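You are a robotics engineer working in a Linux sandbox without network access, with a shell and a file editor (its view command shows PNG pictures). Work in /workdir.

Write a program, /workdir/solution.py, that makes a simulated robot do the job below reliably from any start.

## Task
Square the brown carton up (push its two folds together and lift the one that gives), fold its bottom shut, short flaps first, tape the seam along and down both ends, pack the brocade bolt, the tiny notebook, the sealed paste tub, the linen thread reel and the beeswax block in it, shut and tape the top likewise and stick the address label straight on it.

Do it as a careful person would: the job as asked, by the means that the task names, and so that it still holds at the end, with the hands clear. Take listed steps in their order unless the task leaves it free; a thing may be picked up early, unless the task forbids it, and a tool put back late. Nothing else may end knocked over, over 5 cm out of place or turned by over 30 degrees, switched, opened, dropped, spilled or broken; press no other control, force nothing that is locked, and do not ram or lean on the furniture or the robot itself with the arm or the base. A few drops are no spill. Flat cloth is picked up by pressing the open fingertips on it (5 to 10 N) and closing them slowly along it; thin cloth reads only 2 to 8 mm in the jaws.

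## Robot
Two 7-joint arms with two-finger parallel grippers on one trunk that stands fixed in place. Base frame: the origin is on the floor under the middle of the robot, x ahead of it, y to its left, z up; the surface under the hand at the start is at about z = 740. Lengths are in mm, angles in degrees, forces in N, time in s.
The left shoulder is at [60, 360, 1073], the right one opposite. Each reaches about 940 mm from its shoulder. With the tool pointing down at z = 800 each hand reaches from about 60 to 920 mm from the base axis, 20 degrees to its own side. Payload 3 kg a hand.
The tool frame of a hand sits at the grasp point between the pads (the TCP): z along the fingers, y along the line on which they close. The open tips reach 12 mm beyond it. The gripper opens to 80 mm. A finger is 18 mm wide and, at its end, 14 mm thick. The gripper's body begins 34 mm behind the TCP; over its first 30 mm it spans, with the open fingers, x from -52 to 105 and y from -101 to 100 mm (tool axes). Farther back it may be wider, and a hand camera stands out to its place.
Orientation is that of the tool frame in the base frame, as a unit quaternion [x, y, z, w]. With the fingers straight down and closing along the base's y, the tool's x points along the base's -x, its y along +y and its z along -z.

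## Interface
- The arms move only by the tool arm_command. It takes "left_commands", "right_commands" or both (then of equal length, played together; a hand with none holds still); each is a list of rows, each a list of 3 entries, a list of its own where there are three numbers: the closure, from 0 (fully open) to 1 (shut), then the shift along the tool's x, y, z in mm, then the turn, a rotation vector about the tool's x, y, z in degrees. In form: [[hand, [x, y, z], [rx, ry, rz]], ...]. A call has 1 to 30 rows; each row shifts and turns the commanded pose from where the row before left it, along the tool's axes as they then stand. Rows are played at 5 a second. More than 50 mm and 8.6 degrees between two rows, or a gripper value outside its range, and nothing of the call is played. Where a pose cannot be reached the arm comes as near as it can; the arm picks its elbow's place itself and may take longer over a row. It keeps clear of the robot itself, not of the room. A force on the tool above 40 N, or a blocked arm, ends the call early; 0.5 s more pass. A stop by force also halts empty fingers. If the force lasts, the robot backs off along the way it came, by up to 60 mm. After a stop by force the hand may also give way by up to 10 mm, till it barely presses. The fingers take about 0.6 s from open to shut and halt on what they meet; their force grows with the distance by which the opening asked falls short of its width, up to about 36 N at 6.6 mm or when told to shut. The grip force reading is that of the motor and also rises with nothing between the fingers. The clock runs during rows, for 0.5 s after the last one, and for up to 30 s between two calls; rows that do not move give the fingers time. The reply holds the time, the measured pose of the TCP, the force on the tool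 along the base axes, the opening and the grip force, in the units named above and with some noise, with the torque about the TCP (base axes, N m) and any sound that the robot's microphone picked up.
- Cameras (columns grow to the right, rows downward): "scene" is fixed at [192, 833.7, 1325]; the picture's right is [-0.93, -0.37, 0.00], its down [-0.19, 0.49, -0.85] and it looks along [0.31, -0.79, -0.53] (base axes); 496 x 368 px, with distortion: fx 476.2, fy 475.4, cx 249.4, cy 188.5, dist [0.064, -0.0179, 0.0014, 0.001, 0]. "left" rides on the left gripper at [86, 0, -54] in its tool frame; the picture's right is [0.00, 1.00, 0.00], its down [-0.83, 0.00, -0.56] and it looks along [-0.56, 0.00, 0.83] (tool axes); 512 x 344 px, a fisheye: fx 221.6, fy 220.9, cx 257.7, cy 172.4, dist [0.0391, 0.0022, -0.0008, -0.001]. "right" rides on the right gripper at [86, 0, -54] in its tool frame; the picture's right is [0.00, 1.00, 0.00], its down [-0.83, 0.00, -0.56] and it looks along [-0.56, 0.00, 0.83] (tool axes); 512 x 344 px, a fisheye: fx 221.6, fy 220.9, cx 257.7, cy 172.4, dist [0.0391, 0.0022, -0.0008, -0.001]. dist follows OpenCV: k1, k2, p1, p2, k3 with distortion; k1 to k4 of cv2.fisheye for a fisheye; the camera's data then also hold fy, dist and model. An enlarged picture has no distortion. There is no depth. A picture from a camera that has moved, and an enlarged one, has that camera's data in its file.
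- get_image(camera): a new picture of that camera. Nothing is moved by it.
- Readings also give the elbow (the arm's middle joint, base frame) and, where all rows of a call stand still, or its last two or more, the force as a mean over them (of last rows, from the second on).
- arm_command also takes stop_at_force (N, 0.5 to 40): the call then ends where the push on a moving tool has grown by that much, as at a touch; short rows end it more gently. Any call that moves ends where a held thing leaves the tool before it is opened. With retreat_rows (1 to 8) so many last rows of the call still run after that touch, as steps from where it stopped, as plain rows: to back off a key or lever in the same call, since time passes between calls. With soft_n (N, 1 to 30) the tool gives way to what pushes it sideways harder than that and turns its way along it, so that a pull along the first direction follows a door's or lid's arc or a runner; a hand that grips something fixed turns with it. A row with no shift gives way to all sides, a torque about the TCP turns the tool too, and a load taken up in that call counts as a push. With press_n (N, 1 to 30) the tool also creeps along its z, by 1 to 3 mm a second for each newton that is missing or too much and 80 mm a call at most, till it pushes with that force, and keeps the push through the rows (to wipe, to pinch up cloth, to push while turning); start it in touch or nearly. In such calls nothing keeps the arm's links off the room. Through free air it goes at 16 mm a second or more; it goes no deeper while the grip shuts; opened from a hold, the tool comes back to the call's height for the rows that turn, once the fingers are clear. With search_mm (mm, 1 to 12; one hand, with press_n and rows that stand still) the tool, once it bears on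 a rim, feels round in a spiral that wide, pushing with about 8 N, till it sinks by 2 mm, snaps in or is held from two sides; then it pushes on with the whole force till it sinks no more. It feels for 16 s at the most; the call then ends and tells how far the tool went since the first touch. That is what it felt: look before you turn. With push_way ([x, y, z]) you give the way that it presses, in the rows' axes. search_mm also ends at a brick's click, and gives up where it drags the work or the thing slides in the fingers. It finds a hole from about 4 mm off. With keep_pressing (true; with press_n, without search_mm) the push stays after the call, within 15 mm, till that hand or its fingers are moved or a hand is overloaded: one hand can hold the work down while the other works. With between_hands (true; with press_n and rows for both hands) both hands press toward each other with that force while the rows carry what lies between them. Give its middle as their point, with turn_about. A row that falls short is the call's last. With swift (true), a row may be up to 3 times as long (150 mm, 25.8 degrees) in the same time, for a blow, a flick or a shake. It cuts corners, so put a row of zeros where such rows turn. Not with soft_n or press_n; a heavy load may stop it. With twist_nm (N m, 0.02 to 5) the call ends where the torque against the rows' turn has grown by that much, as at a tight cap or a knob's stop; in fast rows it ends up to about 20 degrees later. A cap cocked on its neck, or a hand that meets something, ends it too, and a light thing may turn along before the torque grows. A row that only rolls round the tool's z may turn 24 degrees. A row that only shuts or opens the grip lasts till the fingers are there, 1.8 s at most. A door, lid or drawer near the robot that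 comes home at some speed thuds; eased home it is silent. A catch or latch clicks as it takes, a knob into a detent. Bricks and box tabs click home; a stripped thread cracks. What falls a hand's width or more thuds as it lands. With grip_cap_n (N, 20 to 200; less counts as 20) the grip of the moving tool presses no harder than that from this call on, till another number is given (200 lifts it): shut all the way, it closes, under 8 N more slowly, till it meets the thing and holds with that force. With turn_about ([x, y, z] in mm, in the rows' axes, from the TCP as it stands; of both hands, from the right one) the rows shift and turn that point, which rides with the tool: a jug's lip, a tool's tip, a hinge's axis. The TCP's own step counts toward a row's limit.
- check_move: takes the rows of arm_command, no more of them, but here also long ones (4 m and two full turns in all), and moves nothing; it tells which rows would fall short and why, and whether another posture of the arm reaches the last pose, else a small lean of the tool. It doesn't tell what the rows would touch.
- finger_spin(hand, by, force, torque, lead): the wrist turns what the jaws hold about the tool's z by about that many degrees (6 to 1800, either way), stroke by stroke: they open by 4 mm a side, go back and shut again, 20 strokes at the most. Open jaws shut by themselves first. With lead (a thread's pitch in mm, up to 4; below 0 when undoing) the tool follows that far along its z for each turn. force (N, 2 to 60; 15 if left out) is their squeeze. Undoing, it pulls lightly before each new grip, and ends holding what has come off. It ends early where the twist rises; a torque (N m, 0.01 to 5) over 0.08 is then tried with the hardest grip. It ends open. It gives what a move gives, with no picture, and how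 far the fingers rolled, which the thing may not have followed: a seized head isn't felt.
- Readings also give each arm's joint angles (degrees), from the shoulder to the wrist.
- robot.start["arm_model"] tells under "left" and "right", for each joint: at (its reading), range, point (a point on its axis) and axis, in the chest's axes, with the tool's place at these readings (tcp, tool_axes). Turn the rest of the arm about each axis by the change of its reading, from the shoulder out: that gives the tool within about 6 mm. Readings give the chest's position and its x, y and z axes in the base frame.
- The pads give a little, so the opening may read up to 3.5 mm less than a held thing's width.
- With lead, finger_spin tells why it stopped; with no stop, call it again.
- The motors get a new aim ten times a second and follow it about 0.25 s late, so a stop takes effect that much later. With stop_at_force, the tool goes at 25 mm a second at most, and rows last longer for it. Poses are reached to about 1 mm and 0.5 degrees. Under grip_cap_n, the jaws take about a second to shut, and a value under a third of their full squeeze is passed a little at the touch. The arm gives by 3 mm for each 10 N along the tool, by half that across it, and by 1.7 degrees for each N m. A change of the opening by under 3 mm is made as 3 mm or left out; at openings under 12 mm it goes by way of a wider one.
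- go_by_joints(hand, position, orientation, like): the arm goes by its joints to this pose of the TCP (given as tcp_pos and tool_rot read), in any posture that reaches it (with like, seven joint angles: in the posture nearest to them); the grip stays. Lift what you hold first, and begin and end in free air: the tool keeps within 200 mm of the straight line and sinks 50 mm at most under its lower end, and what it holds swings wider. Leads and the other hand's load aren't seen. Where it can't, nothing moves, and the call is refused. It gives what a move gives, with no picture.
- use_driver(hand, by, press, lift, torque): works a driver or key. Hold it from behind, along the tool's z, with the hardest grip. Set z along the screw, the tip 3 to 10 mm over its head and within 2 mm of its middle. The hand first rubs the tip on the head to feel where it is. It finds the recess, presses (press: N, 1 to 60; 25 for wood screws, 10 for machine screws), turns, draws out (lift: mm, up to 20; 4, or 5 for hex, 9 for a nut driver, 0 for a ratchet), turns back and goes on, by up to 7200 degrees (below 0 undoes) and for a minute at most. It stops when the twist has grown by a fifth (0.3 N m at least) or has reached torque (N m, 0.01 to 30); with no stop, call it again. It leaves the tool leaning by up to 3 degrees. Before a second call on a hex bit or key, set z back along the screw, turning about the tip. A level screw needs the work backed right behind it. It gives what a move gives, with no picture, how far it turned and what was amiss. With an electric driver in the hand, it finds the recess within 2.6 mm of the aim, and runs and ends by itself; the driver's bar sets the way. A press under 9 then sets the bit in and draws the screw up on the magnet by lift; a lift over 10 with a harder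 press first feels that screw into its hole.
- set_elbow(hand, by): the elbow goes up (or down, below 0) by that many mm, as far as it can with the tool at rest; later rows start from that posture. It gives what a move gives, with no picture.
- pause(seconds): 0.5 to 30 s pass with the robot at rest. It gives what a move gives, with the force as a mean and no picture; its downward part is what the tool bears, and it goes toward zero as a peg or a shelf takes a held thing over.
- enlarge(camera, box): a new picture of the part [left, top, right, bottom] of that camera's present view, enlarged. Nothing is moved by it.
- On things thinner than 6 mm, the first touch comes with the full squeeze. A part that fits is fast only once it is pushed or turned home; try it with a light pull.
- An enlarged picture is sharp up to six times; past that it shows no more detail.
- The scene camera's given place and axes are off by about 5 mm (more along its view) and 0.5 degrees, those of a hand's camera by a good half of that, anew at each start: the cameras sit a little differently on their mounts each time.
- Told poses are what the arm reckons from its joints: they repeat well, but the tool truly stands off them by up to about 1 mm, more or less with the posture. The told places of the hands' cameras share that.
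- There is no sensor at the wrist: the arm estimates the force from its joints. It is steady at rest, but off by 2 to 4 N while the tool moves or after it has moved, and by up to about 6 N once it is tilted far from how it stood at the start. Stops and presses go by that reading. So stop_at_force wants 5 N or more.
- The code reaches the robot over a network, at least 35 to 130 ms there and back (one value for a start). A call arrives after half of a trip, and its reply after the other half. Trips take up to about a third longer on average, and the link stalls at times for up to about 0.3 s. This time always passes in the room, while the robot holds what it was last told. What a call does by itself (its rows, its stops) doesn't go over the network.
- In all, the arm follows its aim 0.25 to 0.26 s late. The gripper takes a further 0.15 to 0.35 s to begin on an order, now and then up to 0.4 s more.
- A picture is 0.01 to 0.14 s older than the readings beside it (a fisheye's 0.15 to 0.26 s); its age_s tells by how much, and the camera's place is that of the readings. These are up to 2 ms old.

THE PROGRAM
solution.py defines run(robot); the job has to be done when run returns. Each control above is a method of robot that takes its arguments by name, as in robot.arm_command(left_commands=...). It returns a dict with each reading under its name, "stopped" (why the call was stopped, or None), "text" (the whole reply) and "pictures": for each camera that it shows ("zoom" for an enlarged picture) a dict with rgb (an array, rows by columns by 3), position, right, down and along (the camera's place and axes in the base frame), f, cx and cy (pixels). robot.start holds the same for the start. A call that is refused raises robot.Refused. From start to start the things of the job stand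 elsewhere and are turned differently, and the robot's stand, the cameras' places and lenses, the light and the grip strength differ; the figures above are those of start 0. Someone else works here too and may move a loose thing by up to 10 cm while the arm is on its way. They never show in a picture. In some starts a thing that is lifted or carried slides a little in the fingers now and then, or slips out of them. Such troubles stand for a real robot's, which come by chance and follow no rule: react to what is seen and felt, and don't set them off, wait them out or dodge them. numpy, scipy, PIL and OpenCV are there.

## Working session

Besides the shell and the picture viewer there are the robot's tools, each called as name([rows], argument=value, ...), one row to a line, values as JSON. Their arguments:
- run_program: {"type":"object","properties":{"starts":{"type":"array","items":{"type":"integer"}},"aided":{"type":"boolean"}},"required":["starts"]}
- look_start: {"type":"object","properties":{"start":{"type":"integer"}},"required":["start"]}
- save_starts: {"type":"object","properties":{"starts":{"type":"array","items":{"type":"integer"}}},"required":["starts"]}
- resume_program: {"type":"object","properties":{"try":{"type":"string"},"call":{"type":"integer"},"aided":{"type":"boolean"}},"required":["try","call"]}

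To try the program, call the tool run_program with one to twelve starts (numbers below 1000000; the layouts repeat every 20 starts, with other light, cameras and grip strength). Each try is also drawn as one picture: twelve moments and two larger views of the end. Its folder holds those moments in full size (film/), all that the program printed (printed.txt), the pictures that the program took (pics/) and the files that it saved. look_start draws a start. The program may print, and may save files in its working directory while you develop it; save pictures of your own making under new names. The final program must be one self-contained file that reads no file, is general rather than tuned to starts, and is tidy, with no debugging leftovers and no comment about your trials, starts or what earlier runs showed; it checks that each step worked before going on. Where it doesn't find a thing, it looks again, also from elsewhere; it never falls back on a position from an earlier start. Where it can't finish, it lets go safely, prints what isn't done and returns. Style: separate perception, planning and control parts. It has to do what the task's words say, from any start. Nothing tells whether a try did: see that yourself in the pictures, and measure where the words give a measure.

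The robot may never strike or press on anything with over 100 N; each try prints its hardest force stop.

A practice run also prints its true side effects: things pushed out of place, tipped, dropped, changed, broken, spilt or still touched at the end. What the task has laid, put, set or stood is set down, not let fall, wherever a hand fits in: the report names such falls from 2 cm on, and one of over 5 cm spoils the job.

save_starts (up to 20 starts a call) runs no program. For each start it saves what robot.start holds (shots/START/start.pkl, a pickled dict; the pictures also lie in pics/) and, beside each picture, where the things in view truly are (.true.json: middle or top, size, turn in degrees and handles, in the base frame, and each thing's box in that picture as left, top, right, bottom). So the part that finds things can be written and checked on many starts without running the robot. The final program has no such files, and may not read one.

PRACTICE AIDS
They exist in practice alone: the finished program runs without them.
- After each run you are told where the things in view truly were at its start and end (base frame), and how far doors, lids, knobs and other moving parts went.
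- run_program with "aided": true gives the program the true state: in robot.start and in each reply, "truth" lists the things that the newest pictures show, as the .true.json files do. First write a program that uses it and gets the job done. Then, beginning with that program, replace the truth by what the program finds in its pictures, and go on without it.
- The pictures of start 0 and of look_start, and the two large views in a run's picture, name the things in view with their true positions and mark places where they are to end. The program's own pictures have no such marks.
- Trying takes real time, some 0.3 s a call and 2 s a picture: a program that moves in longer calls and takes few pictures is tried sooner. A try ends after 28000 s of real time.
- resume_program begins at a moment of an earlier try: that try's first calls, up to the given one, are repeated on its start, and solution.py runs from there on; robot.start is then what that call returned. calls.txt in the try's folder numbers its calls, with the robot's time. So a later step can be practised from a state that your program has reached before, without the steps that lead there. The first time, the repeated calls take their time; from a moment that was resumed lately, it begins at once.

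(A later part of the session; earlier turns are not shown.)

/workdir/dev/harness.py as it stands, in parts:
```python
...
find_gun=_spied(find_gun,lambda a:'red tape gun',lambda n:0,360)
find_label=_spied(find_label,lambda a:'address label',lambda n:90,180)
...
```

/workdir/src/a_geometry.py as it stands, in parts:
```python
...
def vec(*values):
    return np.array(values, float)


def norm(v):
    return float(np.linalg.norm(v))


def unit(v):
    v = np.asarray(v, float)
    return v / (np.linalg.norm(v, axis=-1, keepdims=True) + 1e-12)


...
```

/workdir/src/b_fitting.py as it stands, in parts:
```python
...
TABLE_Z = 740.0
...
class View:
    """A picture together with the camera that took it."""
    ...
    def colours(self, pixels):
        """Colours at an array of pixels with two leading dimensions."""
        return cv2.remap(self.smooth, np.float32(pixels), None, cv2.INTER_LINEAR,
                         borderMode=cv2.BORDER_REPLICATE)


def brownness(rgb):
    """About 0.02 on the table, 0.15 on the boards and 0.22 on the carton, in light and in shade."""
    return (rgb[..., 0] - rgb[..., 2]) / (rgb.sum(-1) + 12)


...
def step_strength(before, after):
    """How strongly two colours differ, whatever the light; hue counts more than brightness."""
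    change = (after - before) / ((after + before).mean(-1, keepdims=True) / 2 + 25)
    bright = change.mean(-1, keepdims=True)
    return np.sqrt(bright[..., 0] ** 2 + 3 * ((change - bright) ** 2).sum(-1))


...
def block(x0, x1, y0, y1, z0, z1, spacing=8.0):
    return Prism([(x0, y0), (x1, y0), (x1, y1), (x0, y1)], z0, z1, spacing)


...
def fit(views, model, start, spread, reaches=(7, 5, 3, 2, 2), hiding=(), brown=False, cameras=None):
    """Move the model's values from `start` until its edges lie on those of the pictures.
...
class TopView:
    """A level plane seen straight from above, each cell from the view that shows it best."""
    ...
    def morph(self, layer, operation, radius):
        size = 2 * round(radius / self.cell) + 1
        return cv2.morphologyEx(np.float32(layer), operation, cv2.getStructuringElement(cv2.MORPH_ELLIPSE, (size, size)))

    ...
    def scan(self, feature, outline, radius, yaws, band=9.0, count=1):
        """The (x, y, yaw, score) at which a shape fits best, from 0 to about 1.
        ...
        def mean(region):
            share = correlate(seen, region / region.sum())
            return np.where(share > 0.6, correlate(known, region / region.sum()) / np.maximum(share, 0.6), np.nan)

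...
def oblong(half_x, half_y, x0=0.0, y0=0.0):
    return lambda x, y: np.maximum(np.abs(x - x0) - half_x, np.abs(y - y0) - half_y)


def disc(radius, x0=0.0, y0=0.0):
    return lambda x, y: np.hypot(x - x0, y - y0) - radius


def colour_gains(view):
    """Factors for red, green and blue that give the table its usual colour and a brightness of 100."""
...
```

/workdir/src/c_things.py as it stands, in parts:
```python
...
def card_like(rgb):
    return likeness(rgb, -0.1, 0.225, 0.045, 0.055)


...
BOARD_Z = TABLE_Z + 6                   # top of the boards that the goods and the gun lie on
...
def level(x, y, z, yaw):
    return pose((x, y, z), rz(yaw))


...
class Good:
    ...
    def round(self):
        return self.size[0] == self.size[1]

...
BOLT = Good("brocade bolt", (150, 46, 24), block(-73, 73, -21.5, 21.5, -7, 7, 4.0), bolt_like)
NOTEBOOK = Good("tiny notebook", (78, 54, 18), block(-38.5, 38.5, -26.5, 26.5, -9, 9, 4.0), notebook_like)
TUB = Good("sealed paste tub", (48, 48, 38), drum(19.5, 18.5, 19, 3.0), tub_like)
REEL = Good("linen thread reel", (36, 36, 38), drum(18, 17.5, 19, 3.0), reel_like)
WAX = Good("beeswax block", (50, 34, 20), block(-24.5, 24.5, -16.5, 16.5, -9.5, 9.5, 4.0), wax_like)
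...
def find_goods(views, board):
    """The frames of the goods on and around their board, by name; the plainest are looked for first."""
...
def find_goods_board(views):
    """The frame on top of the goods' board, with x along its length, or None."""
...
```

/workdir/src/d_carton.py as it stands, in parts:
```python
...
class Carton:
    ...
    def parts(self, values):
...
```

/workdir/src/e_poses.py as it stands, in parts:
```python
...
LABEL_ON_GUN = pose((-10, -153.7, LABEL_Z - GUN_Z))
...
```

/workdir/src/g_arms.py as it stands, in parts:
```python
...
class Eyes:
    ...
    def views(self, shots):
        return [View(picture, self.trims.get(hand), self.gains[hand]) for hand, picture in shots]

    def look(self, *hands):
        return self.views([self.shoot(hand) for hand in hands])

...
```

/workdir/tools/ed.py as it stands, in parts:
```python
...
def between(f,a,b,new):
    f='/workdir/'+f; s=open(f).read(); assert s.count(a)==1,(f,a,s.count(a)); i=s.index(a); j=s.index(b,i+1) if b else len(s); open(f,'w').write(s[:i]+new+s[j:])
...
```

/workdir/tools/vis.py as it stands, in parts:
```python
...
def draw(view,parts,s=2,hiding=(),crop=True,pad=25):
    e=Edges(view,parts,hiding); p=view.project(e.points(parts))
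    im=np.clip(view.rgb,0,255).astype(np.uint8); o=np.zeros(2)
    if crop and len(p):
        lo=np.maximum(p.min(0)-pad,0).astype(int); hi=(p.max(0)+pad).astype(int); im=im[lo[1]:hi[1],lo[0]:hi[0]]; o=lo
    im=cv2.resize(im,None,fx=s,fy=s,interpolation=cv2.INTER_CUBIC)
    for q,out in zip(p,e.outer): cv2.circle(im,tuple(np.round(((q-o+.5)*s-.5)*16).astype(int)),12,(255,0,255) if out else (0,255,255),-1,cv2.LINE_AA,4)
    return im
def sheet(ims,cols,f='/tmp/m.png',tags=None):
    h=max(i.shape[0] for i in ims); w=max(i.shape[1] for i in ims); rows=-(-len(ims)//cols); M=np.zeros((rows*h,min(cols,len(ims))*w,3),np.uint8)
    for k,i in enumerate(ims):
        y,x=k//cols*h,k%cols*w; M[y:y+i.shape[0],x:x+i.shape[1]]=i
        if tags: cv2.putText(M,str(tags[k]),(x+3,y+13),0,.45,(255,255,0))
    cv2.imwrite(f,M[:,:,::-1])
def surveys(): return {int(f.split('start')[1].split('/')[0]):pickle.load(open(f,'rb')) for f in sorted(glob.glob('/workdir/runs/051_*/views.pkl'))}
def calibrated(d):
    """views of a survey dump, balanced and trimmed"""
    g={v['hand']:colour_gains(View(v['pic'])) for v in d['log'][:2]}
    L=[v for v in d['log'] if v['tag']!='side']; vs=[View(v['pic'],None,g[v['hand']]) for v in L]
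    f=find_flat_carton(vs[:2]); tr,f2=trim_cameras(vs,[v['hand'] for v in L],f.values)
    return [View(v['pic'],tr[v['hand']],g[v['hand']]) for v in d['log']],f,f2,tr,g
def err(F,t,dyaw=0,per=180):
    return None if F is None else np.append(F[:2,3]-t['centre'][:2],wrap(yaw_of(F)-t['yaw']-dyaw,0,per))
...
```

```bash
cd /workdir; cat dev/harness.py dev/truth.py; cat tools/lg.py tools/ed.py tools/vis.py; nproc
```

```text
# ---- dev harness ----
import pickle,time,traceback,base64,zlib
CHEAT=True; RESUME=None; ONLY=None; EXTRA=True#OPT
LOG=[]; STATES={}
class Spy:
    def __init__(s,r,n): s.r=r; s.Refused=r.Refused; s.start=r.start; s.n=n; s.truth={}; s.note(r.start)
    def note(s,r):
        tr=r.get('truth') or []
        if isinstance(tr,dict): tr=tr.get('things',tr)
        for t in tr: s.truth[t['name']]=dict(t,n=s.n)
        return tr
    def __getattr__(s,name):
        def f(**k):
            s.n+=1; r=getattr(s.r,name)(**k); tr=s.note(r)
            e=dict(kind='call',n=s.n,name=name,truth=tr,opts={a:b for a,b in k.items() if 'commands' not in a},rows={a:len(b) for a,b in k.items() if 'commands' in a},
                   r={a:b for a,b in r.items() if a not in('pictures','truth','text')},heard=[l for l in r['text'].split('\n') if l.strip() and (l.split(':')[0] not in r or l.startswith('heard')) and not l.startswith('truth')])
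            e['pics']={c:dict(p,rgb=cv2.imencode('.png',np.asarray(p['rgb'],np.uint8))[1].tobytes()) for c,p in (r.get('pictures') or {}).items()}
            for p in (r.get('pictures') or {}).values(): p['n']=s.n
            LOG.append(e); return r
        return f
    def fresh(s,n): return [t for t in s.truth.values() if t['n']>=n]
_play=Arms.play
def play(s,rows,*a):
    try: return _play(s,rows,*a)
    finally:
        if LOG and LOG[-1]['kind']=='call': LOG[-1]['aim']={h:p[-1] for h,p in rows.items()}
Arms.play=play
_views=Eyes.views
def views(s,shots):
    vs=_views(s,shots)
    for v,(h,p) in zip(vs,shots): v.src=(p.get('n'),h,s.trims.get(h),s.gains[h])
    return vs
Eyes.views=views
def say(*a): print('  #%d'%SPY.n,*a); LOG.append(dict(kind='say',n=SPY.n,text=' '.join(map(str,a))))
_follow=follow_carton
def follow_carton(vs,guesses,hiding=(),**k):
    t0=time.process_time(); c,f=_follow(vs,guesses,hiding,**k); dt=time.process_time()-t0
    tc=true_carton(SPY.fresh(min(v.src[0] for v in vs)),guesses) if SPY.truth else None
    LOG.append(dict(kind='carton',n=SPY.n,views=[v.src for v in vs],guesses=[vars(g) for g in guesses],hands=[f_ for _,f_ in hiding[::len(HAND_SHAPES)]],got=vars(c),support=f.support,count=f.count,dt=dt,true=tc and (tc[0],vars(tc[1]),tc[2])))
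    if tc:
        d=np.zeros(8); d[tc[2]]=(c.values-tc[1].values)[tc[2]]
        bad=c.stance!=tc[1].stance or f.support<=.55 or np.abs(d[:2]).max()>3 or abs(d[2])>1.5 or abs(d[3])>3 or np.abs(d[4:]).max()>12
        if tc[0]>4: say('carton in no known state, rms %.0f'%tc[0])
        elif bad:
            if not CHEAT: say('carton off',np.round(d).astype(int),'%.2f'%f.support)
            if CHEAT: return tc[1],Fit(tc[1].values,1,200)
    return c,f
def _spied(fn,name_of,dyaw_of,per):
    def g(vs,*a,**k):
        t0=time.process_time(); F=fn(vs,*a,**k); dt=time.process_time()-t0; name=name_of(a); t=SPY.truth.get(name)
        if t and t['n']<min(v.src[0] for v in vs): t=None
        LOG.append(dict(kind='thing',n=SPY.n,name=name,views=[v.src for v in vs],args=[x.name if isinstance(x,Good) else list(x) if hasattr(x,'mapping') else x for x in a],got=F,true=t,dt=dt))
        if t:
            T_=tframe(t,dyaw_of(name)); rd='tub' in name or 'reel' in name
            e=None if F is None else np.append(F[:3,3]-T_[:3,3],0 if rd else wrap(yaw_of(F)-yaw_of(T_),0,per))
            if e is None or np.abs(e).max()>4.5:
                if len(vs)==1: say(name,'off',e if e is None else np.round(e).astype(int))
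                if CHEAT: return level(*t['centre'],wrap(yaw_of(T_),0,per))
        return F
    return g
find_gun=_spied(find_gun,lambda a:'red tape gun',lambda n:0,360)
find_label=_spied(find_label,lambda a:'address label',lambda n:90,180)
find_good=_spied(find_good,lambda a:a[0].name,lambda n:0 if 'wax' in n else 90,180)
_fh=follow_handle
def follow_handle(vs,gun):
    F=_fh(vs,gun); t=SPY.truth.get('red tape gun')
    LOG.append(dict(kind='handle',n=SPY.n,views=[v.src for v in vs],guess=gun,got=F,true=t if t and t['n']>=vs[0].src[0] else None))
    if F is None or max(gap(F,gun))>2.5: say('handle',None if F is None else np.append(apply(inverse(gun)@F,HANDLE_GRIP)-HANDLE_GRIP,to_rotvec((inverse(gun)@F)[:3,:3])))
    return F
def dump(job):
    st={k:v for k,v in vars(job).items() if k not in('arms','eyes')}
    def plain(v):
        if isinstance(v,(Carton,Room,Table)): return ('@',type(v).__name__,{k:plain(x) for k,x in vars(v).items()})
        return [plain(x) for x in v] if isinstance(v,list) else v
    return pickle.dumps(dict(job={k:plain(v) for k,v in st.items()},arms={k:v for k,v in vars(job.arms).items() if k not in('robot','reading')},eyes={k:v for k,v in vars(job.eyes).items() if k!='arms'}))
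def undump(job,b):
    def full(v):
        if isinstance(v,tuple) and v and isinstance(v[0],str) and v[0]=='@': return globals()[v[1]](**{k:full(x) for k,x in v[2].items()})
        return [full(x) for x in v] if isinstance(v,list) else v
    d=pickle.loads(b); vars(job).update({k:full(v) for k,v in d['job'].items()}); vars(job.arms).update(d['arms']); vars(job.eyes).update(d['eyes'])
    if job.gun is None and job.room: job.gun=job.room.gun
def scene_zoom(job,P,half):
    if not hasattr(SPY.r,'get_image'): return
    c=SPY.__dict__.get('cam') or SPY.__dict__.setdefault('cam',job.arms.call('get_image',camera='scene')['pictures']['scene'])
    u,v=View(dict(c,model=None)).project(P); r=half*c['f']/norm(P-c['position'])
    job.arms.call('enlarge',camera='scene',box=[int(max(0,u-r)),int(max(0,v-r*.75)),int(min(496,u+r)),int(min(368,v+r*.75))])
def save(): pickle.dump(dict(log=LOG,states=STATES),open('log.pkl','wb'))
_withdraw=Job.withdraw
def withdraw(s):
    LOG.append(dict(kind='say',n=SPY.n,text='withdraw')); print('   (call %d)'%SPY.n)
    if EXTRA: s.arms.call('get_image',camera='scene')
    _withdraw(s)
Job.withdraw=withdraw
def run(robot):
    global SPY
    SPY=Spy(robot,RESUME[0] if RESUME else 0); job=Job(SPY); t0=time.time(); first=0; marks=[]
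    if RESUME: first=RESUME[1]; undump(job,zlib.decompress(base64.b85decode(RESUME[2])))
    try:
        if 'experiment' in globals(): experiment(job); return
        for i,(name,step) in list(enumerate(job.steps()))[first:ONLY]:
            STATES[i]=(SPY.n,dump(job)); LOG.append(dict(kind='say',n=SPY.n,text='STEP %d %s'%(i,name)))
            ok=job.attempt(name,step)
            if EXTRA and ('tape' in name or 'label' in name or 'reel' in name): scene_zoom(job,job.guesses[0].middle,190)
            save()
            if not ok: print('FAILED step',i,name); break
        else: STATES[i+1]=(SPY.n,dump(job)); print('all steps done')
    except Exception: print(traceback.format_exc()[-700:])
    finally: save(); print('clock %.0f real %.0f'%(job.arms.reading['clock'],time.time()-t0))
# ---- dev: truth helpers ----
from scipy.optimize import least_squares
np.set_printoptions(precision=1,suppress=True,linewidth=200)
def true_carton(truth,guesses):
    obs=[]
    for t in truth:
        n=t['name']
        if not n.startswith('brown carton') or 'centre' not in t: continue
        lg='left' not in n and 'right' not in n
        if 'flap' in n: obs.append((t['pivot'],[1,2,7,8] if lg else [4,5,10,11],t))
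        else: obs.append((t['centre'],[0,6] if lg else [3,9],t))
    if len(obs)<3: return None
    P=np.array([o[0] for o in obs]); best=None
    for g in guesses:
        def pts(v):
            ps=g.parts(np.concatenate([v,g.values[4:]]))
            return np.array([apply(f,(0,-1.5,0)) if i%3==0 else f[:3,3] for i,(s,f) in enumerate(ps)])
        for dx,dy,ds in [(0,0,0)]+[(a,b,c) for c in ((0,-40,-75) if g.stance==LYING else (0,)) for a in (0,-70,70) for b in (0,-70,70)]:
            v=g.values[:4]+(dx,dy,0,ds)
            for it in range(3):
                Q=pts(v); idx=[min(o[1],key=lambda i:norm(Q[i]-p)) for o,p in zip(obs,P)]
                v=least_squares(lambda w:np.concatenate([(pts(w)[idx]-P).ravel(),(w-g.values[:4])*.01]),v,max_nfev=6).x
            rms=np.sqrt(((pts(v)[idx]-P)**2).sum(1).mean())
            if best is None or rms<best[0]:
                val=np.concatenate([v,g.values[4:]]); known=[0,1,2,3]
                for i,o in zip(idx,obs):
                    if i%3==1 and g.stance!=LYING: val[4+i//3]=o[2]['now']; known.append(4+i//3)
                best=(rms,Carton(g.stance,val),known)
            if best[0]<3: return best
    return best
def tframe(t,dyaw=0): return level(*t['centre'],t['yaw']+dyaw)
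"""log tools: exec(open('tools/lg.py').read()) or python3 tools/lg.py RUN FIRST LAST"""
import sys,pickle,glob,time
exec(''.join(open(f).read() for f in sorted(glob.glob('/workdir/src/*.py'))))
exec(open('/workdir/dev/truth.py').read())
_v=open('/workdir/tools/vis.py').read(); exec(_v[_v.index('def draw'):_v.index('def surveys')])
def load(r): return pickle.load(open(sorted(glob.glob('/workdir/runs/%s/log.pkl'%r))[0],'rb'))
def runs(pat): return [f.split('/')[-2] for f in sorted(glob.glob('/workdir/runs/%s/log.pkl'%pat))]
def calls(d): return {e['n']:e for e in d['log'] if e['kind']=='call'}
def picture(d,n):
    p=dict(list(calls(d)[n]['pics'].values())[0]); p['rgb']=cv2.imdecode(np.frombuffer(p['rgb'],np.uint8),1); return p
def views_of(d,e): return [View(dict(picture(d,n),opening=reading(d,n)[h+'_opening']),t,g) for n,h,t,g in e['views']]
def hiding_of(e): return [(s,f) for f in e['hands'] for s in HAND_SHAPES]
def P(r,h): return pose(r[h+'_tcp_pos'],Rotation.from_quat(r[h+'_tool_rot']).as_matrix())
def I(v): return ' '.join('%d'%round(x) for x in v)
def show(d,a,b,hands=HANDS,joints=True,torque=False):
    for e in d['log']:
        if not a<=e['n']<=b: continue
        if e['kind']=='say': print('   ',e['text'])
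        if e['kind']=='call' and e['name'] not in('get_image','enlarge'):
            r=e['r']; o='#%d t%.0f'%(e['n'],r['clock'])
            for h in hands:
                if h+'_commands' not in e['rows'] and e['name']=='arm_command': continue
                o+=' |%s %s'%(h[0].upper(),I(r[h+'_tcp_pos']))
                if h in e.get('aim',{}): o+=' e(%s;%.0f)'%(I(P(r,h)[:3,3]-e['aim'][h][:3,3]),gap(P(r,h),e['aim'][h])[1])
                o+=' F(%s) o%.1f'%(I(r[h+'_force']),r[h+'_opening'])
                if torque: o+=' M(%.2f %.2f %.2f)'%tuple(r[h+'_torque'])
                if joints: o+=' q[%s]'%I(r[h+'_joint angles'])
            print(o,' / '.join(e['heard'])[:110])
def pics(d,ns,cols=3,s=1):
    sheet([cv2.resize(picture(d,n)['rgb'],None,fx=s,fy=s,interpolation=cv2.INTER_AREA if s<1 else cv2.INTER_CUBIC) for n in ns],cols,tags=ns)
if __name__=='__main__' and len(sys.argv)>3 and sys.argv[0].endswith('lg.py'):
    f=''.join(sys.argv[4:]); show(load(sys.argv[1]),int(sys.argv[2]),int(sys.argv[3]),[h for h in HANDS if h[0] in f] or HANDS,'q' in f,'m' in f)
def ang(d,*ns):
    c=calls(d)
    for n in ns:
        T={t['name']:t for t in c[n]['truth']}
        print('  @%d'%n,' '.join('%s=%.0f'%(''.join(w[0] for w in k.split()[2:4]),t['now']) for k,t in sorted(T.items()) if 'now' in t),[(I(t['centre']),t['yaw'],t['tilt']) for k,t in T.items() if k=='brown carton'])
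def things(d,n,keys,F=np.eye(4)):
    print('  @%d'%n,' | '.join('%s %s y%d t%d'%(t['name'].split()[-1],I(apply(inverse(F),t['centre'])),t['yaw'],t['tilt']) for t in calls(d)[n]['truth'] if any(k in t['name'] for k in keys) and 'yaw' in t and 'centre' in t))
def looks(d): return [e for e in d['log'] if e['kind']=='carton']
def state(d,i):
    return pickle.loads(d['states'][i][1])
def reading(d,n):
    c=calls(d)
    while 'right_tcp_pos' not in c[n]['r']: n-=1
    return c[n]['r']
def sub(f,a,b):
    f='/workdir/'+f; s=open(f).read(); assert s.count(a)==1,(f,a,s.count(a)); open(f,'w').write(s.replace(a,b))
def between(f,a,b,new):
    f='/workdir/'+f; s=open(f).read(); assert s.count(a)==1,(f,a,s.count(a)); i=s.index(a); j=s.index(b,i+1) if b else len(s); open(f,'w').write(s[:i]+new+s[j:])
A,B,C,D,E_,F,G,H=['src/%s.py'%n for n in 'a_geometry b_fitting c_things d_carton e_poses f_site g_arms h_job'.split()]
import sys,pickle,glob,time
exec(''.join(open(f).read() for f in sorted(glob.glob('/workdir/src/[a-f]_*.py'))))
np.set_printoptions(precision=1,suppress=True,linewidth=200)
def draw(view,parts,s=2,hiding=(),crop=True,pad=25):
    e=Edges(view,parts,hiding); p=view.project(e.points(parts))
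    im=np.clip(view.rgb,0,255).astype(np.uint8); o=np.zeros(2)
    if crop and len(p):
        lo=np.maximum(p.min(0)-pad,0).astype(int); hi=(p.max(0)+pad).astype(int); im=im[lo[1]:hi[1],lo[0]:hi[0]]; o=lo
    im=cv2.resize(im,None,fx=s,fy=s,interpolation=cv2.INTER_CUBIC)
    for q,out in zip(p,e.outer): cv2.circle(im,tuple(np.round(((q-o+.5)*s-.5)*16).astype(int)),12,(255,0,255) if out else (0,255,255),-1,cv2.LINE_AA,4)
    return im
def sheet(ims,cols,f='/tmp/m.png',tags=None):
    h=max(i.shape[0] for i in ims); w=max(i.shape[1] for i in ims); rows=-(-len(ims)//cols); M=np.zeros((rows*h,min(cols,len(ims))*w,3),np.uint8)
    for k,i in enumerate(ims):
        y,x=k//cols*h,k%cols*w; M[y:y+i.shape[0],x:x+i.shape[1]]=i
        if tags: cv2.putText(M,str(tags[k]),(x+3,y+13),0,.45,(255,255,0))
    cv2.imwrite(f,M[:,:,::-1])
def surveys(): return {int(f.split('start')[1].split('/')[0]):pickle.load(open(f,'rb')) for f in sorted(glob.glob('/workdir/runs/051_*/views.pkl'))}
def calibrated(d):
    """views of a survey dump, balanced and trimmed"""
    g={v['hand']:colour_gains(View(v['pic'])) for v in d['log'][:2]}
    L=[v for v in d['log'] if v['tag']!='side']; vs=[View(v['pic'],None,g[v['hand']]) for v in L]
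    f=find_flat_carton(vs[:2]); tr,f2=trim_cameras(vs,[v['hand'] for v in L],f.values)
    return [View(v['pic'],tr[v['hand']],g[v['hand']]) for v in d['log']],f,f2,tr,g
def err(F,t,dyaw=0,per=180):
    return None if F is None else np.append(F[:2,3]-t['centre'][:2],wrap(yaw_of(F)-t['yaw']-dyaw,0,per))
def calibrated_true(d):
    g={v['hand']:colour_gains(View(v['pic'])) for v in d['log'][:2]}; c=d['truth']['brown carton']
    L=[v for v in d['log'] if v['tag']!='side']; vs=[View(v['pic'],None,g[v['hand']]) for v in L]
    tr,f2=trim_cameras(vs,[v['hand'] for v in L],[*c['centre'][:2],c['yaw'],2])
    return [View(v['pic'],tr[v['hand']],g[v['hand']]) for v in d['log']]
def tf(t,dyaw=0): return level(*t['centre'],t['yaw']+dyaw)
2
```

```bash
cd /workdir; cp -r src /tmp/src_before_edge; cat > /tmp/e1.py <<'EOF'
exec(open('/workdir/tools/ed.py').read())
between(B,"        steps = np.arange(-reach - 1.5, reach + 1.6, 0.5)","@dataclass\nclass Fit",'''        along = self.outward[:, None, ::-1] * vec(-1, 1)

        def colours_at(offsets):
            line = pixels[:, None] + self.outward[:, None] * offsets[..., None]
            return sum(self.view.colours(line + along * k) for k in (-1.5, 0, 1.5)) / 3

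        steps = np.arange(-reach - 1.5, reach + 1.6, 0.5)
        colour = colours_at(steps)
        strength = step_strength(colour[:, :-4], colour[:, 4:])
        if brown:
            fall = brownness(colour[:, :-4]) - brownness(colour[:, 4:])
            strength = np.where(self.outer[:, None], strength * np.clip(0.3 + fall / 0.06, 0, 1), strength)
        low, mid, high = strength[:, :-2], strength[:, 1:-1], strength[:, 2:]
        offsets = steps[3:-3]
        merit = np.where((mid >= low) & (mid > high), np.minimum(mid, 0.6) ** 0.7, 0)
        merit = merit * np.exp(-0.7 * (offsets / reach) ** 2)
        best = np.arange(len(pixels)), merit.argmax(1)
        near = offsets[best[1]][:, None] + np.arange(-2.5, 2.6, 0.5)
        colour = colours_at(near)
        change = unit(colour[:, -2:].mean(1) - colour[:, :2].mean(1))[:, None]
        slope = np.maximum((np.diff(colour, axis=1) * change).sum(-1), 0) ** 2 + 1e-6
        return (slope * (near[:, 1:] - 0.25)).sum(1) / slope.sum(1), np.where(merit[best] > 0, mid[best], 0)


''')
EOF
python3 /tmp/e1.py
cat > /tmp/t1.py <<'EOF'
import sys
src=sys.argv[1]
_v=open('/workdir/tools/vis.py').read().replace('/workdir/src/',src+'/'); exec(_v)
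S=surveys()
d=S[list(S)[0]]; print([ (v['hand'],v['tag']) for v in d['log']], list(d['truth'])) if len(sys.argv)>2 else 0
for k,d in sorted(S.items()):
    vs,f,f2,tr,g=calibrated(d); T=d['truth']; c=T['brown carton']
    o='%d carton %s s%.2f'%(k,np.append(f2.values[:2]-c['centre'][:2],f2.values[2]-c['yaw']),f2.support)
    side={v['hand']:w for v,w in zip(d['log'],vs) if v['tag']=='side'}
    gun=find_gun([side['right']]); o+=' gun %s'%err(gun,T['red tape gun'],0,360)
    if gun is not None:
        o+=' label %s'%err(find_label([side['right']],gun@LABEL_ON_GUN),T['address label'],90)
    b=find_goods_board(vs); gs=find_goods([side['left']],b)
    for gd in (BOLT,NOTEBOOK,TUB,WAX,REEL):
        e=err(gs.get(gd.name),T[gd.name],0 if gd is WAX else 90)
        o+=' %s'%(None if e is None else '%.1f/%.0f'%(norm(e[:2]),0 if gd.round else e[2]))
    print(o,flush=True)
EOF
(time python3 /tmp/t1.py /workdir/src v > /tmp/o_new.txt) 2>&1 | grep real & python3 /tmp/t1.py /tmp/src_before_edge > /tmp/o_old.txt; wait; cat /tmp/o_new.txt; echo; cat /tmp/o_old.txt
```

```text
real	0m11.909s
[('left', 'survey'), ('right', 'survey'), ('left', 'cal0'), ('left', 'cal1'), ('left', 'cal2'), ('right', 'side'), ('right', 'cal0'), ('right', 'cal1'), ('right', 'cal2'), ('left', 'side')] ['brown carton', 'brocade bolt', 'brown carton inside', 'tiny notebook', 'sealed paste tub', 'linen thread reel', 'beeswax block', 'address label', 'goods board', 'brown carton back wall', 'brown carton back top flap', 'brown carton back bottom flap', 'brown carton front top flap', 'brown carton left wall', 'brown carton left top flap', 'brown carton front bottom flap', 'red tape gun', 'taping board', 'label feeder', 'brown carton left bottom flap', 'brown carton right bottom flap', 'brown carton right wall']
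100 carton [ 0.8  0.5 -0.3] s0.97 gun [1.2 1.2 0.2] label [-0.5  0.6  0.1] 1.1/1 1.2/1 1.1/0 0.8/1 0.5/0

100 carton [ 0.8  0.5 -0.2] s0.99 gun [ 1.3  1.4 -0. ] label [-0.8  1.3  0.4] 0.9/1 1.5/0 0.9/0 0.8/1 1.0/0Traceback (most recent call last):
  File "/tmp/t1.py", line 7, in <module>
    vs,f,f2,tr,g=calibrated(d); T=d['truth']; c=T['brown carton']
                 ~~~~~~~~~~^^^
  File "<string>", line 23, in calibrated
AttributeError: 'NoneType' object has no attribute 'values'
```

```bash
cd /workdir; cat > /tmp/t2.py <<'EOF'
exec(open('/workdir/tools/vis.py').read())
S=surveys()
for k,d in sorted(S.items()):
    g={v['hand']:colour_gains(View(v['pic'])) for v in d['log'][:2]}
    vs=[View(v['pic'],None,g[v['hand']]) for v in d['log'][:2]]
    top = TopView(vs, TABLE_Z + 8, cell=4.0)
    r=top.scan(card_like(top.rgb), oblong(185, 125, 75), 290, np.arange(-150, -29, 3), 16, 1)[0]
    c=d['truth']['brown carton']
    print(k,np.array(r[:3]),'%.2f'%r[3],c['centre'],c['yaw'],[np.round(v['pic']['position']) for v in d['log'][:2]])
EOF
python3 /tmp/t2.py
```

```text
100 [466.   8. -72.] 0.79 [465.0, 8.0, 742.0] -73.0 [array([ 405.,  214., 1166.]), array([ 406., -215., 1167.])]
101 [ 518. -432.  -90.] 0.27 [636.0, 65.0, 742.0] -69.0 [array([ 406.,  215., 1167.]), array([ 406., -216., 1168.])]
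102 [490. 172. -93.] 0.83 [487.0, 177.0, 742.0] -93.0 [array([ 405.,  215., 1166.]), array([ 405., -215., 1167.])]
104 [466. -32. -90.] 0.82 [466.0, -34.0, 742.0] -89.0 [array([ 405.,  214., 1167.]), array([ 406., -215., 1168.])]
105 [602. 144. -60.] 0.60 [608.0, 148.0, 742.0] -60.0 [array([ 406.,  214., 1167.]), array([ 406., -214., 1168.])]
106 [562.  60. -99.] 0.72 [559.0, 60.0, 742.0] -101.0 [array([ 405.,  215., 1167.]), array([ 406., -214., 1168.])]
109 [614.  16. -90.] 0.30 [670.0, 23.0, 742.0] -83.0 [array([ 405.,  215., 1166.]), array([ 406., -215., 1168.])]
112 [486.  28. -99.] 0.83 [484.0, 31.0, 742.0] -99.0 [array([ 405.,  214., 1166.]), array([ 406., -215., 1167.])]
114 [ 614.   32. -123.] 0.69 [612.0, 36.0, 742.0] -122.0 [array([ 406.,  214., 1167.]), array([ 406., -215., 1168.])]
116 [598.  72. -66.] 0.38 [620.0, 74.0, 742.0] -71.0 [array([ 406.,  214., 1167.]), array([ 406., -215., 1168.])]
117 [498.  24. -75.] 0.79 [500.0, 23.0, 742.0] -74.0 [array([ 406.,  214., 1167.]), array([ 406., -215., 1168.])]
119 [ 502.   84. -102.] 0.80 [502.0, 87.0, 742.0] -100.0 [array([ 405.,  215., 1167.]), array([ 406., -215., 1168.])]
```

```bash
cd /workdir; sed -i "s/    f=find_flat_carton(vs\[:2\]); tr,f2=trim_cameras(vs,\[v\['hand'\] for v in L\],f.values)/    c=d['truth']['brown carton']; f=None; tr,f2=trim_cameras(vs,[v['hand'] for v in L],[c['centre'][0]+3,c['centre'][1]-3,c['yaw']+1,2])/" tools/vis.py
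python3 /tmp/t1.py /workdir/src > /tmp/o_new.txt 2>&1 & python3 /tmp/t1.py /tmp/src_before_edge > /tmp/o_old.txt 2>&1; wait; cat /tmp/o_new.txt; echo; cat /tmp/o_old.txt
```

```text
100 carton [ 0.8  0.5 -0.3] s0.97 gun [1.2 1.2 0.2] label [-0.5  0.6  0.1] 1.0/1 1.2/1 1.1/0 0.8/1 0.5/0
101 carton [0.1 0.7 0.2] s0.97 gun [ 0.4  0.9 -0.4] label [-1.6  1.1 -0.4] 1.2/-0 2.0/-0 1.5/0 3.8/-0 1.3/0
102 carton [ 1.  -0.1 -0. ] s0.96 gun [ 0.8 -0.3  0. ] label [-0.6  0.3 -0.3] 1.8/0 1.2/0 1.4/0 83.7/-7 0.5/0
104 carton [-0.1 -0.6  0. ] s0.92 gun [-0.2  0.5 -0.1] label [-1.9  1.2 -0.1] 1.9/0 2.6/0 1.1/0 0.4/-0 1.1/0
105 carton [0.3 0.3 0.1] s0.96 gun [1.4 0.9 0.5] label [-0.9  1.1  0. ] 1.4/-0 2.0/-0 0.5/0 1.0/-1 0.5/0
106 carton [ 0.7 -0.6  0.4] s0.97 gun [0.5 0.4 0.4] label [-1.9  0.  -0.1] 2.0/-0 1.5/-0 0.5/0 0.4/-0 0.7/0
109 carton [ 0.4 -0.3  0.1] s0.97 gun [ 0.6 -0.  -0.2] label [-0.9  0.5 -0.5] 2.5/0 1.3/1 1.5/0 177.5/82 1.3/0
112 carton [ 0.6  0.4 -0.1] s0.99 gun [2.3 0.9 0.1] label [-0.4  1.3  0.1] 0.8/-0 1.1/-0 0.7/0 1.0/1 0.5/0
114 carton [ 0.5 -1.2 -0.6] s0.96 gun [ 0.8 -0.3  0. ] label [-1.2 -0.  -0. ] 1.3/-1 1.3/-0 0.8/0 0.8/-1 0.3/0
116 carton [-0.5  0.6  0. ] s0.97 gun [0.5 0.3 0.3] label [-1.2  0.5  0.1] 5.3/1 0.8/-0 0.4/0 183.8/84 1.0/0
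117 carton [-0.6  0.4  0.3] s0.97 gun [1.  1.4 0. ] label [-0.1  0.8 -0.2] 2.2/-3 0.3/0 0.2/0 1.1/-1 0.8/0
119 carton [-1.2 -0.1 -0.1] s0.99 gun [ 1.1  0.7 -0.3] label [-0.6  0.3 -0.5] 3.1/-0 2.7/-0 1.7/0 2.5/-1 1.6/0

100 carton [ 0.8  0.5 -0.2] s0.99 gun [ 1.3  1.4 -0. ] label [-0.8  1.3  0.4] 0.9/1 1.5/0 0.9/0 0.8/1 1.0/0
101 carton [0.  0.6 0.2] s0.99 gun [ 0.5  1.  -0.7] label [-2.   2.1  0.2] 1.0/-0 2.1/-1 1.9/0 2.4/-0 1.7/0
102 carton [ 1.  -0.1  0. ] s0.97 gun [ 0.9 -0.5  0.1] label [-0.6  0.8 -0.3] 2.1/0 1.3/0 1.1/0 1.4/-0 1.0/0
104 carton [-0.  -0.7  0. ] s0.94 gun [-0.3  0.4 -0.5] label [-2.4  1.9  0.3] 1.8/0 3.1/0 1.4/0 0.3/-0 1.5/0
105 carton [0.4 0.3 0. ] s0.98 gun [1.4 0.7 0.4] label [-1.5  1.7  0.3] 1.4/-0 2.3/-0 0.9/0 0.9/-0 0.7/0
106 carton [ 0.6 -0.5  0.5] s0.96 gun [ 0.7  0.5 -0.1] label [-2.1  0.9  0.3] 1.9/-0 2.4/-1 0.4/0 0.9/-0 0.3/0
109 carton [ 0.4 -0.3  0.1] s0.99 gun [ 0.6  0.1 -0.6] label [-1.   1.  -0.4] 2.5/0 1.4/0 1.5/0 2.7/3 1.5/0
112 carton [ 0.5  0.4 -0.1] s0.99 gun [ 2.1  0.9 -0. ] label [-0.7  1.9  0.5] 1.2/-0 1.2/-0 0.7/0 0.5/1 0.8/0
114 carton [ 0.5 -1.2 -0.6] s0.98 gun [ 0.8 -0.1 -0.3] label [-1.5  0.8  0.3] 0.7/-1 2.3/-1 0.5/0 0.7/-1 0.4/0
116 carton [-0.5  0.6  0.1] s0.99 gun [0.4 0.4 0.3] label [-1.5  1.   0.2] 5.2/1 0.8/-0 0.7/0 1.4/-1 1.6/0
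117 carton [-0.6  0.4  0.3] s0.99 gun [ 1.1  1.5 -0.2] label [-0.3  1.3  0. ] 2.1/-2 0.5/0 0.4/0 0.8/0 1.3/0
119 carton [-1.1 -0.1 -0.1] s0.99 gun [ 1.   0.8 -0.5] label [-0.8  1.  -0.5] 3.0/-1 2.9/-0 1.9/0 1.7/-0 1.6/0
```

```bash
cd /workdir; cat > /tmp/t3.py <<'EOF'
exec(open('/workdir/tools/vis.py').read())
S=surveys(); ims=[]; tags=[]
for k,d in sorted(S.items()):
    vs,f,f2,tr,g=calibrated(d); T=d['truth']
    side={v['hand']:w for v,w in zip(d['log'],vs) if v['tag']=='side'}
    b=find_goods_board(vs); views=[side['left']]
    for good in (WAX,):
        length, width, height = good.size
        top = TopView(views, BOARD_Z + height, b[:2,3], (250,250), 2.0)
        outline = disc(length / 2) if good.round else oblong(length / 2, width / 2)
        yaws = [0] if good.round else np.arange(-90, 90, 4)
        feature = top.morph(good.look(top.rgb) * top.seen, cv2.MORPH_CLOSE, 0 if good is REEL else 13)
        feature = top.morph(feature, cv2.MORPH_TOPHAT, width / 2 + 12)
        o=''
        for x, y, yaw, score in top.scan(feature, outline, math.hypot(length, width) / 2, yaws, 7, 5):
            if score<.3: continue
            found = fit(views, lambda v: good.parts(level(*v)), (x, y, BOARD_Z + height / 2, yaw),(6, 6, 0, 0 if good.round else 8), (5, 4, 3, 2, 2))
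            near=min((t for t in T.values() if 'centre' in t),key=lambda t:norm(vec(*t['centre'][:2])-found.values[:2]))
            o+=' | %s %.0f sc%.2f su%.2f'%(near['name'][-5:],norm(vec(*near['centre'][:2])-found.values[:2]),score,found.support)
            if near['name']==good.name: ims.append(draw(views[0],good.parts(level(*found.values)),5,pad=10)); tags.append(k)
        print(k,good.name,o)
sheet(ims,4,tags=tags)
EOF
python3 /tmp/t3.py
```

```text
100 beeswax block  | block 1 sc0.84 su1.00 | ebook 20 sc0.37 su0.54 | ebook 24 sc0.30 su0.61
101 beeswax block  | block 4 sc0.74 su0.67 | ebook 21 sc0.39 su0.50 | board 44 sc0.34 su0.79 |  reel 3 sc0.31 su0.38
102 beeswax block  | block 2 sc0.77 su0.54 | ebook 21 sc0.38 su0.71 | board 40 sc0.36 su0.64 |  reel 4 sc0.34 su0.29 | ebook 24 sc0.32 su0.50
104 beeswax block  | block 0 sc0.89 su1.00 | ebook 19 sc0.38 su0.54 | ebook 25 sc0.31 su0.61
105 beeswax block  | block 1 sc0.90 su1.00 | ebook 19 sc0.38 su0.54 | ebook 25 sc0.30 su0.65
106 beeswax block  | block 0 sc0.84 su1.00 | ebook 20 sc0.38 su0.50
109 beeswax block  | block 3 sc0.80 su0.54 | ebook 21 sc0.37 su0.58 | ebook 21 sc0.32 su0.40 |  bolt 37 sc0.30 su0.57
112 beeswax block  | block 1 sc0.81 su0.64 | ebook 20 sc0.39 su0.54 |  bolt 41 sc0.32 su0.76 | ebook 24 sc0.32 su0.66 |  bolt 48 sc0.31 su0.52
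114 beeswax block  | block 1 sc0.81 su0.83 | ebook 20 sc0.36 su0.50 | board 42 sc0.30 su0.95
116 beeswax block  | block 2 sc0.77 su0.53 | ebook 21 sc0.40 su1.00 |  reel 4 sc0.37 su0.34 | board 41 sc0.35 su0.63 |  bolt 44 sc0.33 su0.71
117 beeswax block  | block 1 sc0.76 su0.92 | ebook 22 sc0.38 su1.00 |  reel 5 sc0.36 su0.40 | board 41 sc0.32 su0.79 | ebook 22 sc0.32 su0.62
119 beeswax block  | block 3 sc0.89 su1.00 | ebook 18 sc0.38 su0.50 |  bolt 25 sc0.31 su0.74 | ebook 25 sc0.31 su0.56
```

View /tmp/m.png

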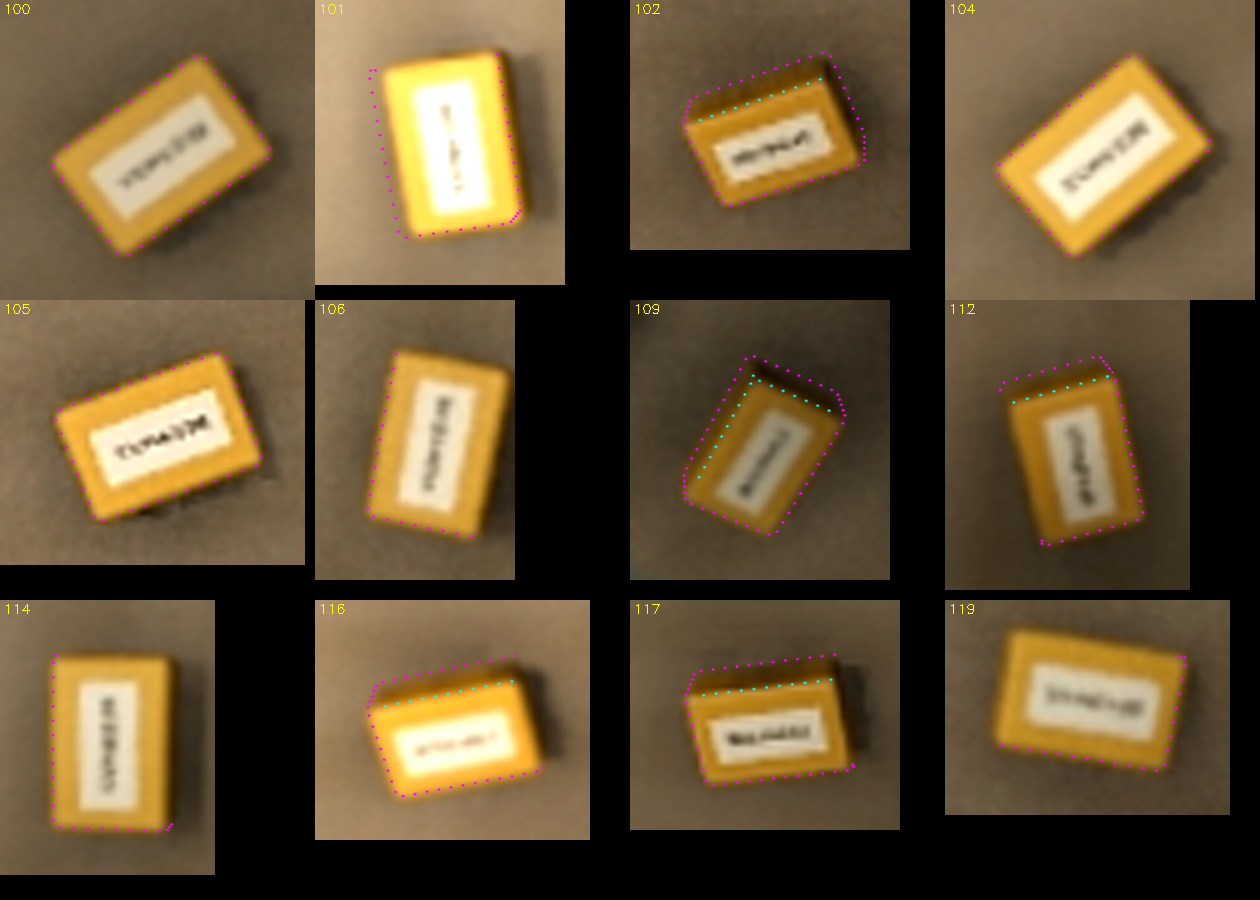

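```bash
cd /workdir; cat > /tmp/t3.py <<'EOF'
exec(open('/workdir/tools/vis.py').read())
S=surveys(); R={}
V={'wax':[WAX,replace(WAX,shape=block(-24.5,24.5,-16.5,16.5,9,9.5,4.0)),replace(WAX,shape=block(-25,25,-17,17,8.5,9,4.0))],
   'nb':[NOTEBOOK,replace(NOTEBOOK,shape=block(-39,39,-27,27,8.5,9,4.0))],
   'bolt':[BOLT,replace(BOLT,shape=block(-73,73,-22,22,3,7,4.0)),replace(BOLT,shape=block(-74,74,-22.5,22.5,-4,5,4.0))],'tub':[TUB],'reel':[REEL]}
for k,d in sorted(S.items()):
    vs,f,f2,tr,g=calibrated(d); T=d['truth']
    side={v['hand']:w for v,w in zip(d['log'],vs) if v['tag']=='side'}
    b=find_goods_board(vs); views=[side['left']]
    for nm,gs in V.items():
        good=gs[0]
        length, width, height = good.size
        top = TopView(views, BOARD_Z + height, b[:2,3], (250,250), 2.0)
        outline = disc(length / 2) if good.round else oblong(length / 2, width / 2)
        yaws = [0] if good.round else np.arange(-90, 90, 4)
        feature = top.morph(good.look(top.rgb) * top.seen, cv2.MORPH_CLOSE, 0 if good is REEL else 13)
        feature = top.morph(feature, cv2.MORPH_TOPHAT, width / 2 + 12)
        t=T[good.name]; cand=top.scan(feature, outline, math.hypot(length, width) / 2, yaws, 7, 5)
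        for j,good in enumerate(gs):
            tru=None; fal=(0,0,'')
            for x, y, yaw, score in cand:
                found = fit(views, lambda v: good.parts(level(*v)), (x, y, BOARD_Z + height / 2, yaw),(6, 6, 0, 0 if good.round else 8), (5, 4, 3, 2, 2))
                e=norm(vec(*t['centre'][:2])-found.values[:2])
                near=min((t for t in T.values() if 'centre' in t),key=lambda t:norm(vec(*t['centre'][:2])-found.values[:2]))
                if e<8 and tru is None: tru=(e,score,found.support)
                elif e>=8 and score*found.support>fal[0]*fal[1]: fal=(score,found.support,near['name'][-4:])
            R.setdefault((nm,j),[]).append((tru,fal))
for k,v in R.items():
    print(k,'err',' '.join('%.1f'%t[0] if t else '--' for t,f in v)); print('   true',' '.join('%.2f/%.2f'%t[1:] if t else '--' for t,f in v)); print('   fals',' '.join('%.2f/%.2f%s'%f for t,f in v))
EOF
python3 /tmp/t3.py
```

```text
('wax', 0) err 0.8 3.8 1.8 0.4 1.0 0.4 2.9 1.0 0.8 2.1 1.1 2.5
   true 0.84/1.00 0.74/0.67 0.77/0.54 0.89/1.00 0.90/1.00 0.84/1.00 0.80/0.54 0.81/0.64 0.81/0.83 0.77/0.53 0.76/0.92 0.89/1.00
   fals 0.37/0.54book 0.34/0.79oard 0.38/0.71book 0.38/0.54book 0.38/0.54book 0.30/0.76oard 0.37/0.58book 0.32/0.76bolt 0.30/0.95oard 0.40/1.00book 0.38/1.00book 0.31/0.74bolt
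('wax', 1) err 0.8 0.7 1.5 0.4 0.8 1.0 3.3 0.8 0.6 1.9 1.3 2.3
   true 0.84/1.00 0.74/1.00 0.77/1.00 0.89/1.00 0.90/1.00 0.84/1.00 0.80/0.95 0.81/1.00 0.81/1.00 0.77/1.00 0.76/1.00 0.89/1.00
   fals 0.37/0.62book 0.34/0.79oard 0.36/0.63oard 0.38/0.63book 0.38/0.63book 0.30/0.77bolt 0.30/0.87bolt 0.32/0.92bolt 0.30/0.85oard 0.33/0.87bolt 0.38/0.60book 0.31/0.80bolt
('wax', 2) err 0.8 0.4 1.0 0.7 0.5 1.8 3.1 0.1 1.3 1.4 1.1 1.6
   true 0.84/0.78 0.74/0.85 0.77/0.90 0.89/0.75 0.90/0.75 0.84/0.70 0.80/0.98 0.81/1.00 0.81/0.70 0.77/1.00 0.76/0.92 0.89/0.92
   fals 0.37/0.63book 0.34/0.85oard 0.36/0.68oard 0.38/0.63book 0.38/0.65book 0.30/0.82oard 0.30/0.80bolt 0.32/0.93bolt 0.30/0.82oard 0.33/0.79bolt 0.38/0.57book 0.31/0.83bolt
('nb', 0) err 1.2 2.0 1.2 2.6 2.0 1.5 1.3 1.1 1.3 0.8 0.3 2.7
   true 0.86/0.98 0.87/0.94 0.90/0.91 0.85/0.96 0.88/1.00 0.85/0.88 0.92/1.00 0.91/1.00 0.86/0.85 0.90/1.00 0.91/1.00 0.86/0.97
   fals 0.29/0.64book 0.25/0.80bolt 0.34/0.87bolt 0.25/0.59bolt 0.25/0.51bolt 0.27/0.62reel 0.31/0.53bolt 0.25/0.57bolt 0.25/0.53reel 0.37/0.89bolt 0.34/0.89bolt 0.26/0.54bolt
('nb', 1) err 0.9 6.6 1.5 2.0 2.0 4.4 1.4 1.0 5.0 0.8 0.7 1.7
   true 0.86/0.90 0.87/0.71 0.90/0.99 0.85/0.93 0.88/1.00 0.85/0.73 0.92/1.00 0.91/0.98 0.86/0.74 0.90/1.00 0.91/1.00 0.86/0.99
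   fals 0.27/0.63book 0.23/0.61flap 0.34/0.86bolt 0.25/0.65bolt 0.27/0.65book 0.27/0.48reel 0.31/0.67bolt 0.25/0.63bolt 0.24/0.63flap 0.37/0.88bolt 0.34/0.92bolt 0.26/0.62bolt
('bolt', 0) err 1.0 1.2 1.8 1.9 1.4 2.0 2.5 0.8 1.3 5.3 2.2 3.1
   true 0.53/0.79 0.64/0.87 0.57/0.88 0.58/0.81 0.55/0.79 0.54/0.90 0.52/0.74 0.65/0.83 0.55/0.85 0.46/0.83 0.53/0.75 0.52/0.78
   fals 0.36/0.53oard 0.38/0.73oard 0.42/0.61oard 0.37/0.53oard 0.38/0.50oard 0.38/0.64oard 0.38/0.61oard 0.39/0.64oard 0.39/0.71oard 0.34/0.66oard 0.41/0.66oard 0.29/0.62bolt
('bolt', 1) err 3.0 1.8 2.2 3.6 3.7 3.0 3.8 2.7 1.2 -- 0.4 5.5
   true 0.53/0.80 0.64/0.76 0.57/0.77 0.58/0.78 0.55/0.81 0.54/0.87 0.52/0.56 0.65/0.57 0.55/0.84 -- 0.53/0.78 0.52/0.67
   fals 0.36/0.53oard 0.38/0.54oard 0.42/0.66oard 0.24/0.80reel 0.38/0.54oard 0.38/0.58oard 0.38/0.51oard 0.39/0.49oard 0.39/0.60oard 0.46/0.64bolt 0.41/0.51oard 0.29/0.68bolt
('bolt', 2) err 0.8 1.1 1.7 1.6 1.2 1.8 2.6 0.8 0.2 5.7 0.3 3.1
   true 0.53/0.89 0.64/0.84 0.57/0.84 0.58/0.86 0.55/0.88 0.54/0.88 0.52/0.82 0.65/0.82 0.55/0.89 0.46/0.75 0.53/0.87 0.52/0.76
   fals 0.36/0.54oard 0.38/0.75oard 0.42/0.67oard 0.37/0.51oard 0.38/0.59oard 0.38/0.73oard 0.38/0.64oard 0.39/0.61oard 0.39/0.75oard 0.34/0.57oard 0.41/0.64oard 0.32/0.56oard
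('tub', 0) err 1.1 1.5 1.4 1.1 0.5 0.5 1.5 0.7 0.8 0.4 0.2 1.7
   true 0.72/1.00 0.78/1.00 0.85/1.00 0.79/1.00 0.82/1.00 0.73/1.00 0.72/1.00 0.81/1.00 0.71/1.00 0.80/1.00 0.80/1.00 0.76/1.00
   fals 0.33/0.44lock 0.41/0.49bolt 0.33/0.62lock 0.33/0.50lock 0.30/0.46bolt 0.33/0.54bolt 0.26/0.67bolt 0.29/0.61oard 0.33/0.59bolt 0.35/0.42bolt 0.33/0.68lock 0.27/0.65oard
('reel', 0) err 0.5 1.3 0.5 1.1 0.5 0.7 1.3 0.5 0.3 1.0 0.8 1.6
   true 0.74/1.00 0.90/1.00 0.54/1.00 0.77/1.00 0.75/1.00 0.85/1.00 0.70/1.00 0.75/1.00 0.84/1.00 0.58/1.00 0.67/1.00 0.75/1.00
   fals 0.53/0.68 tub 0.51/0.74 tub 0.51/0.76 tub 0.50/0.72 tub 0.51/0.78 tub 0.52/0.78 tub 0.51/0.69 tub 0.48/0.68 tub 0.51/0.77 tub 0.54/0.70 tub 0.53/0.78 tub 0.49/0.70 tub
```

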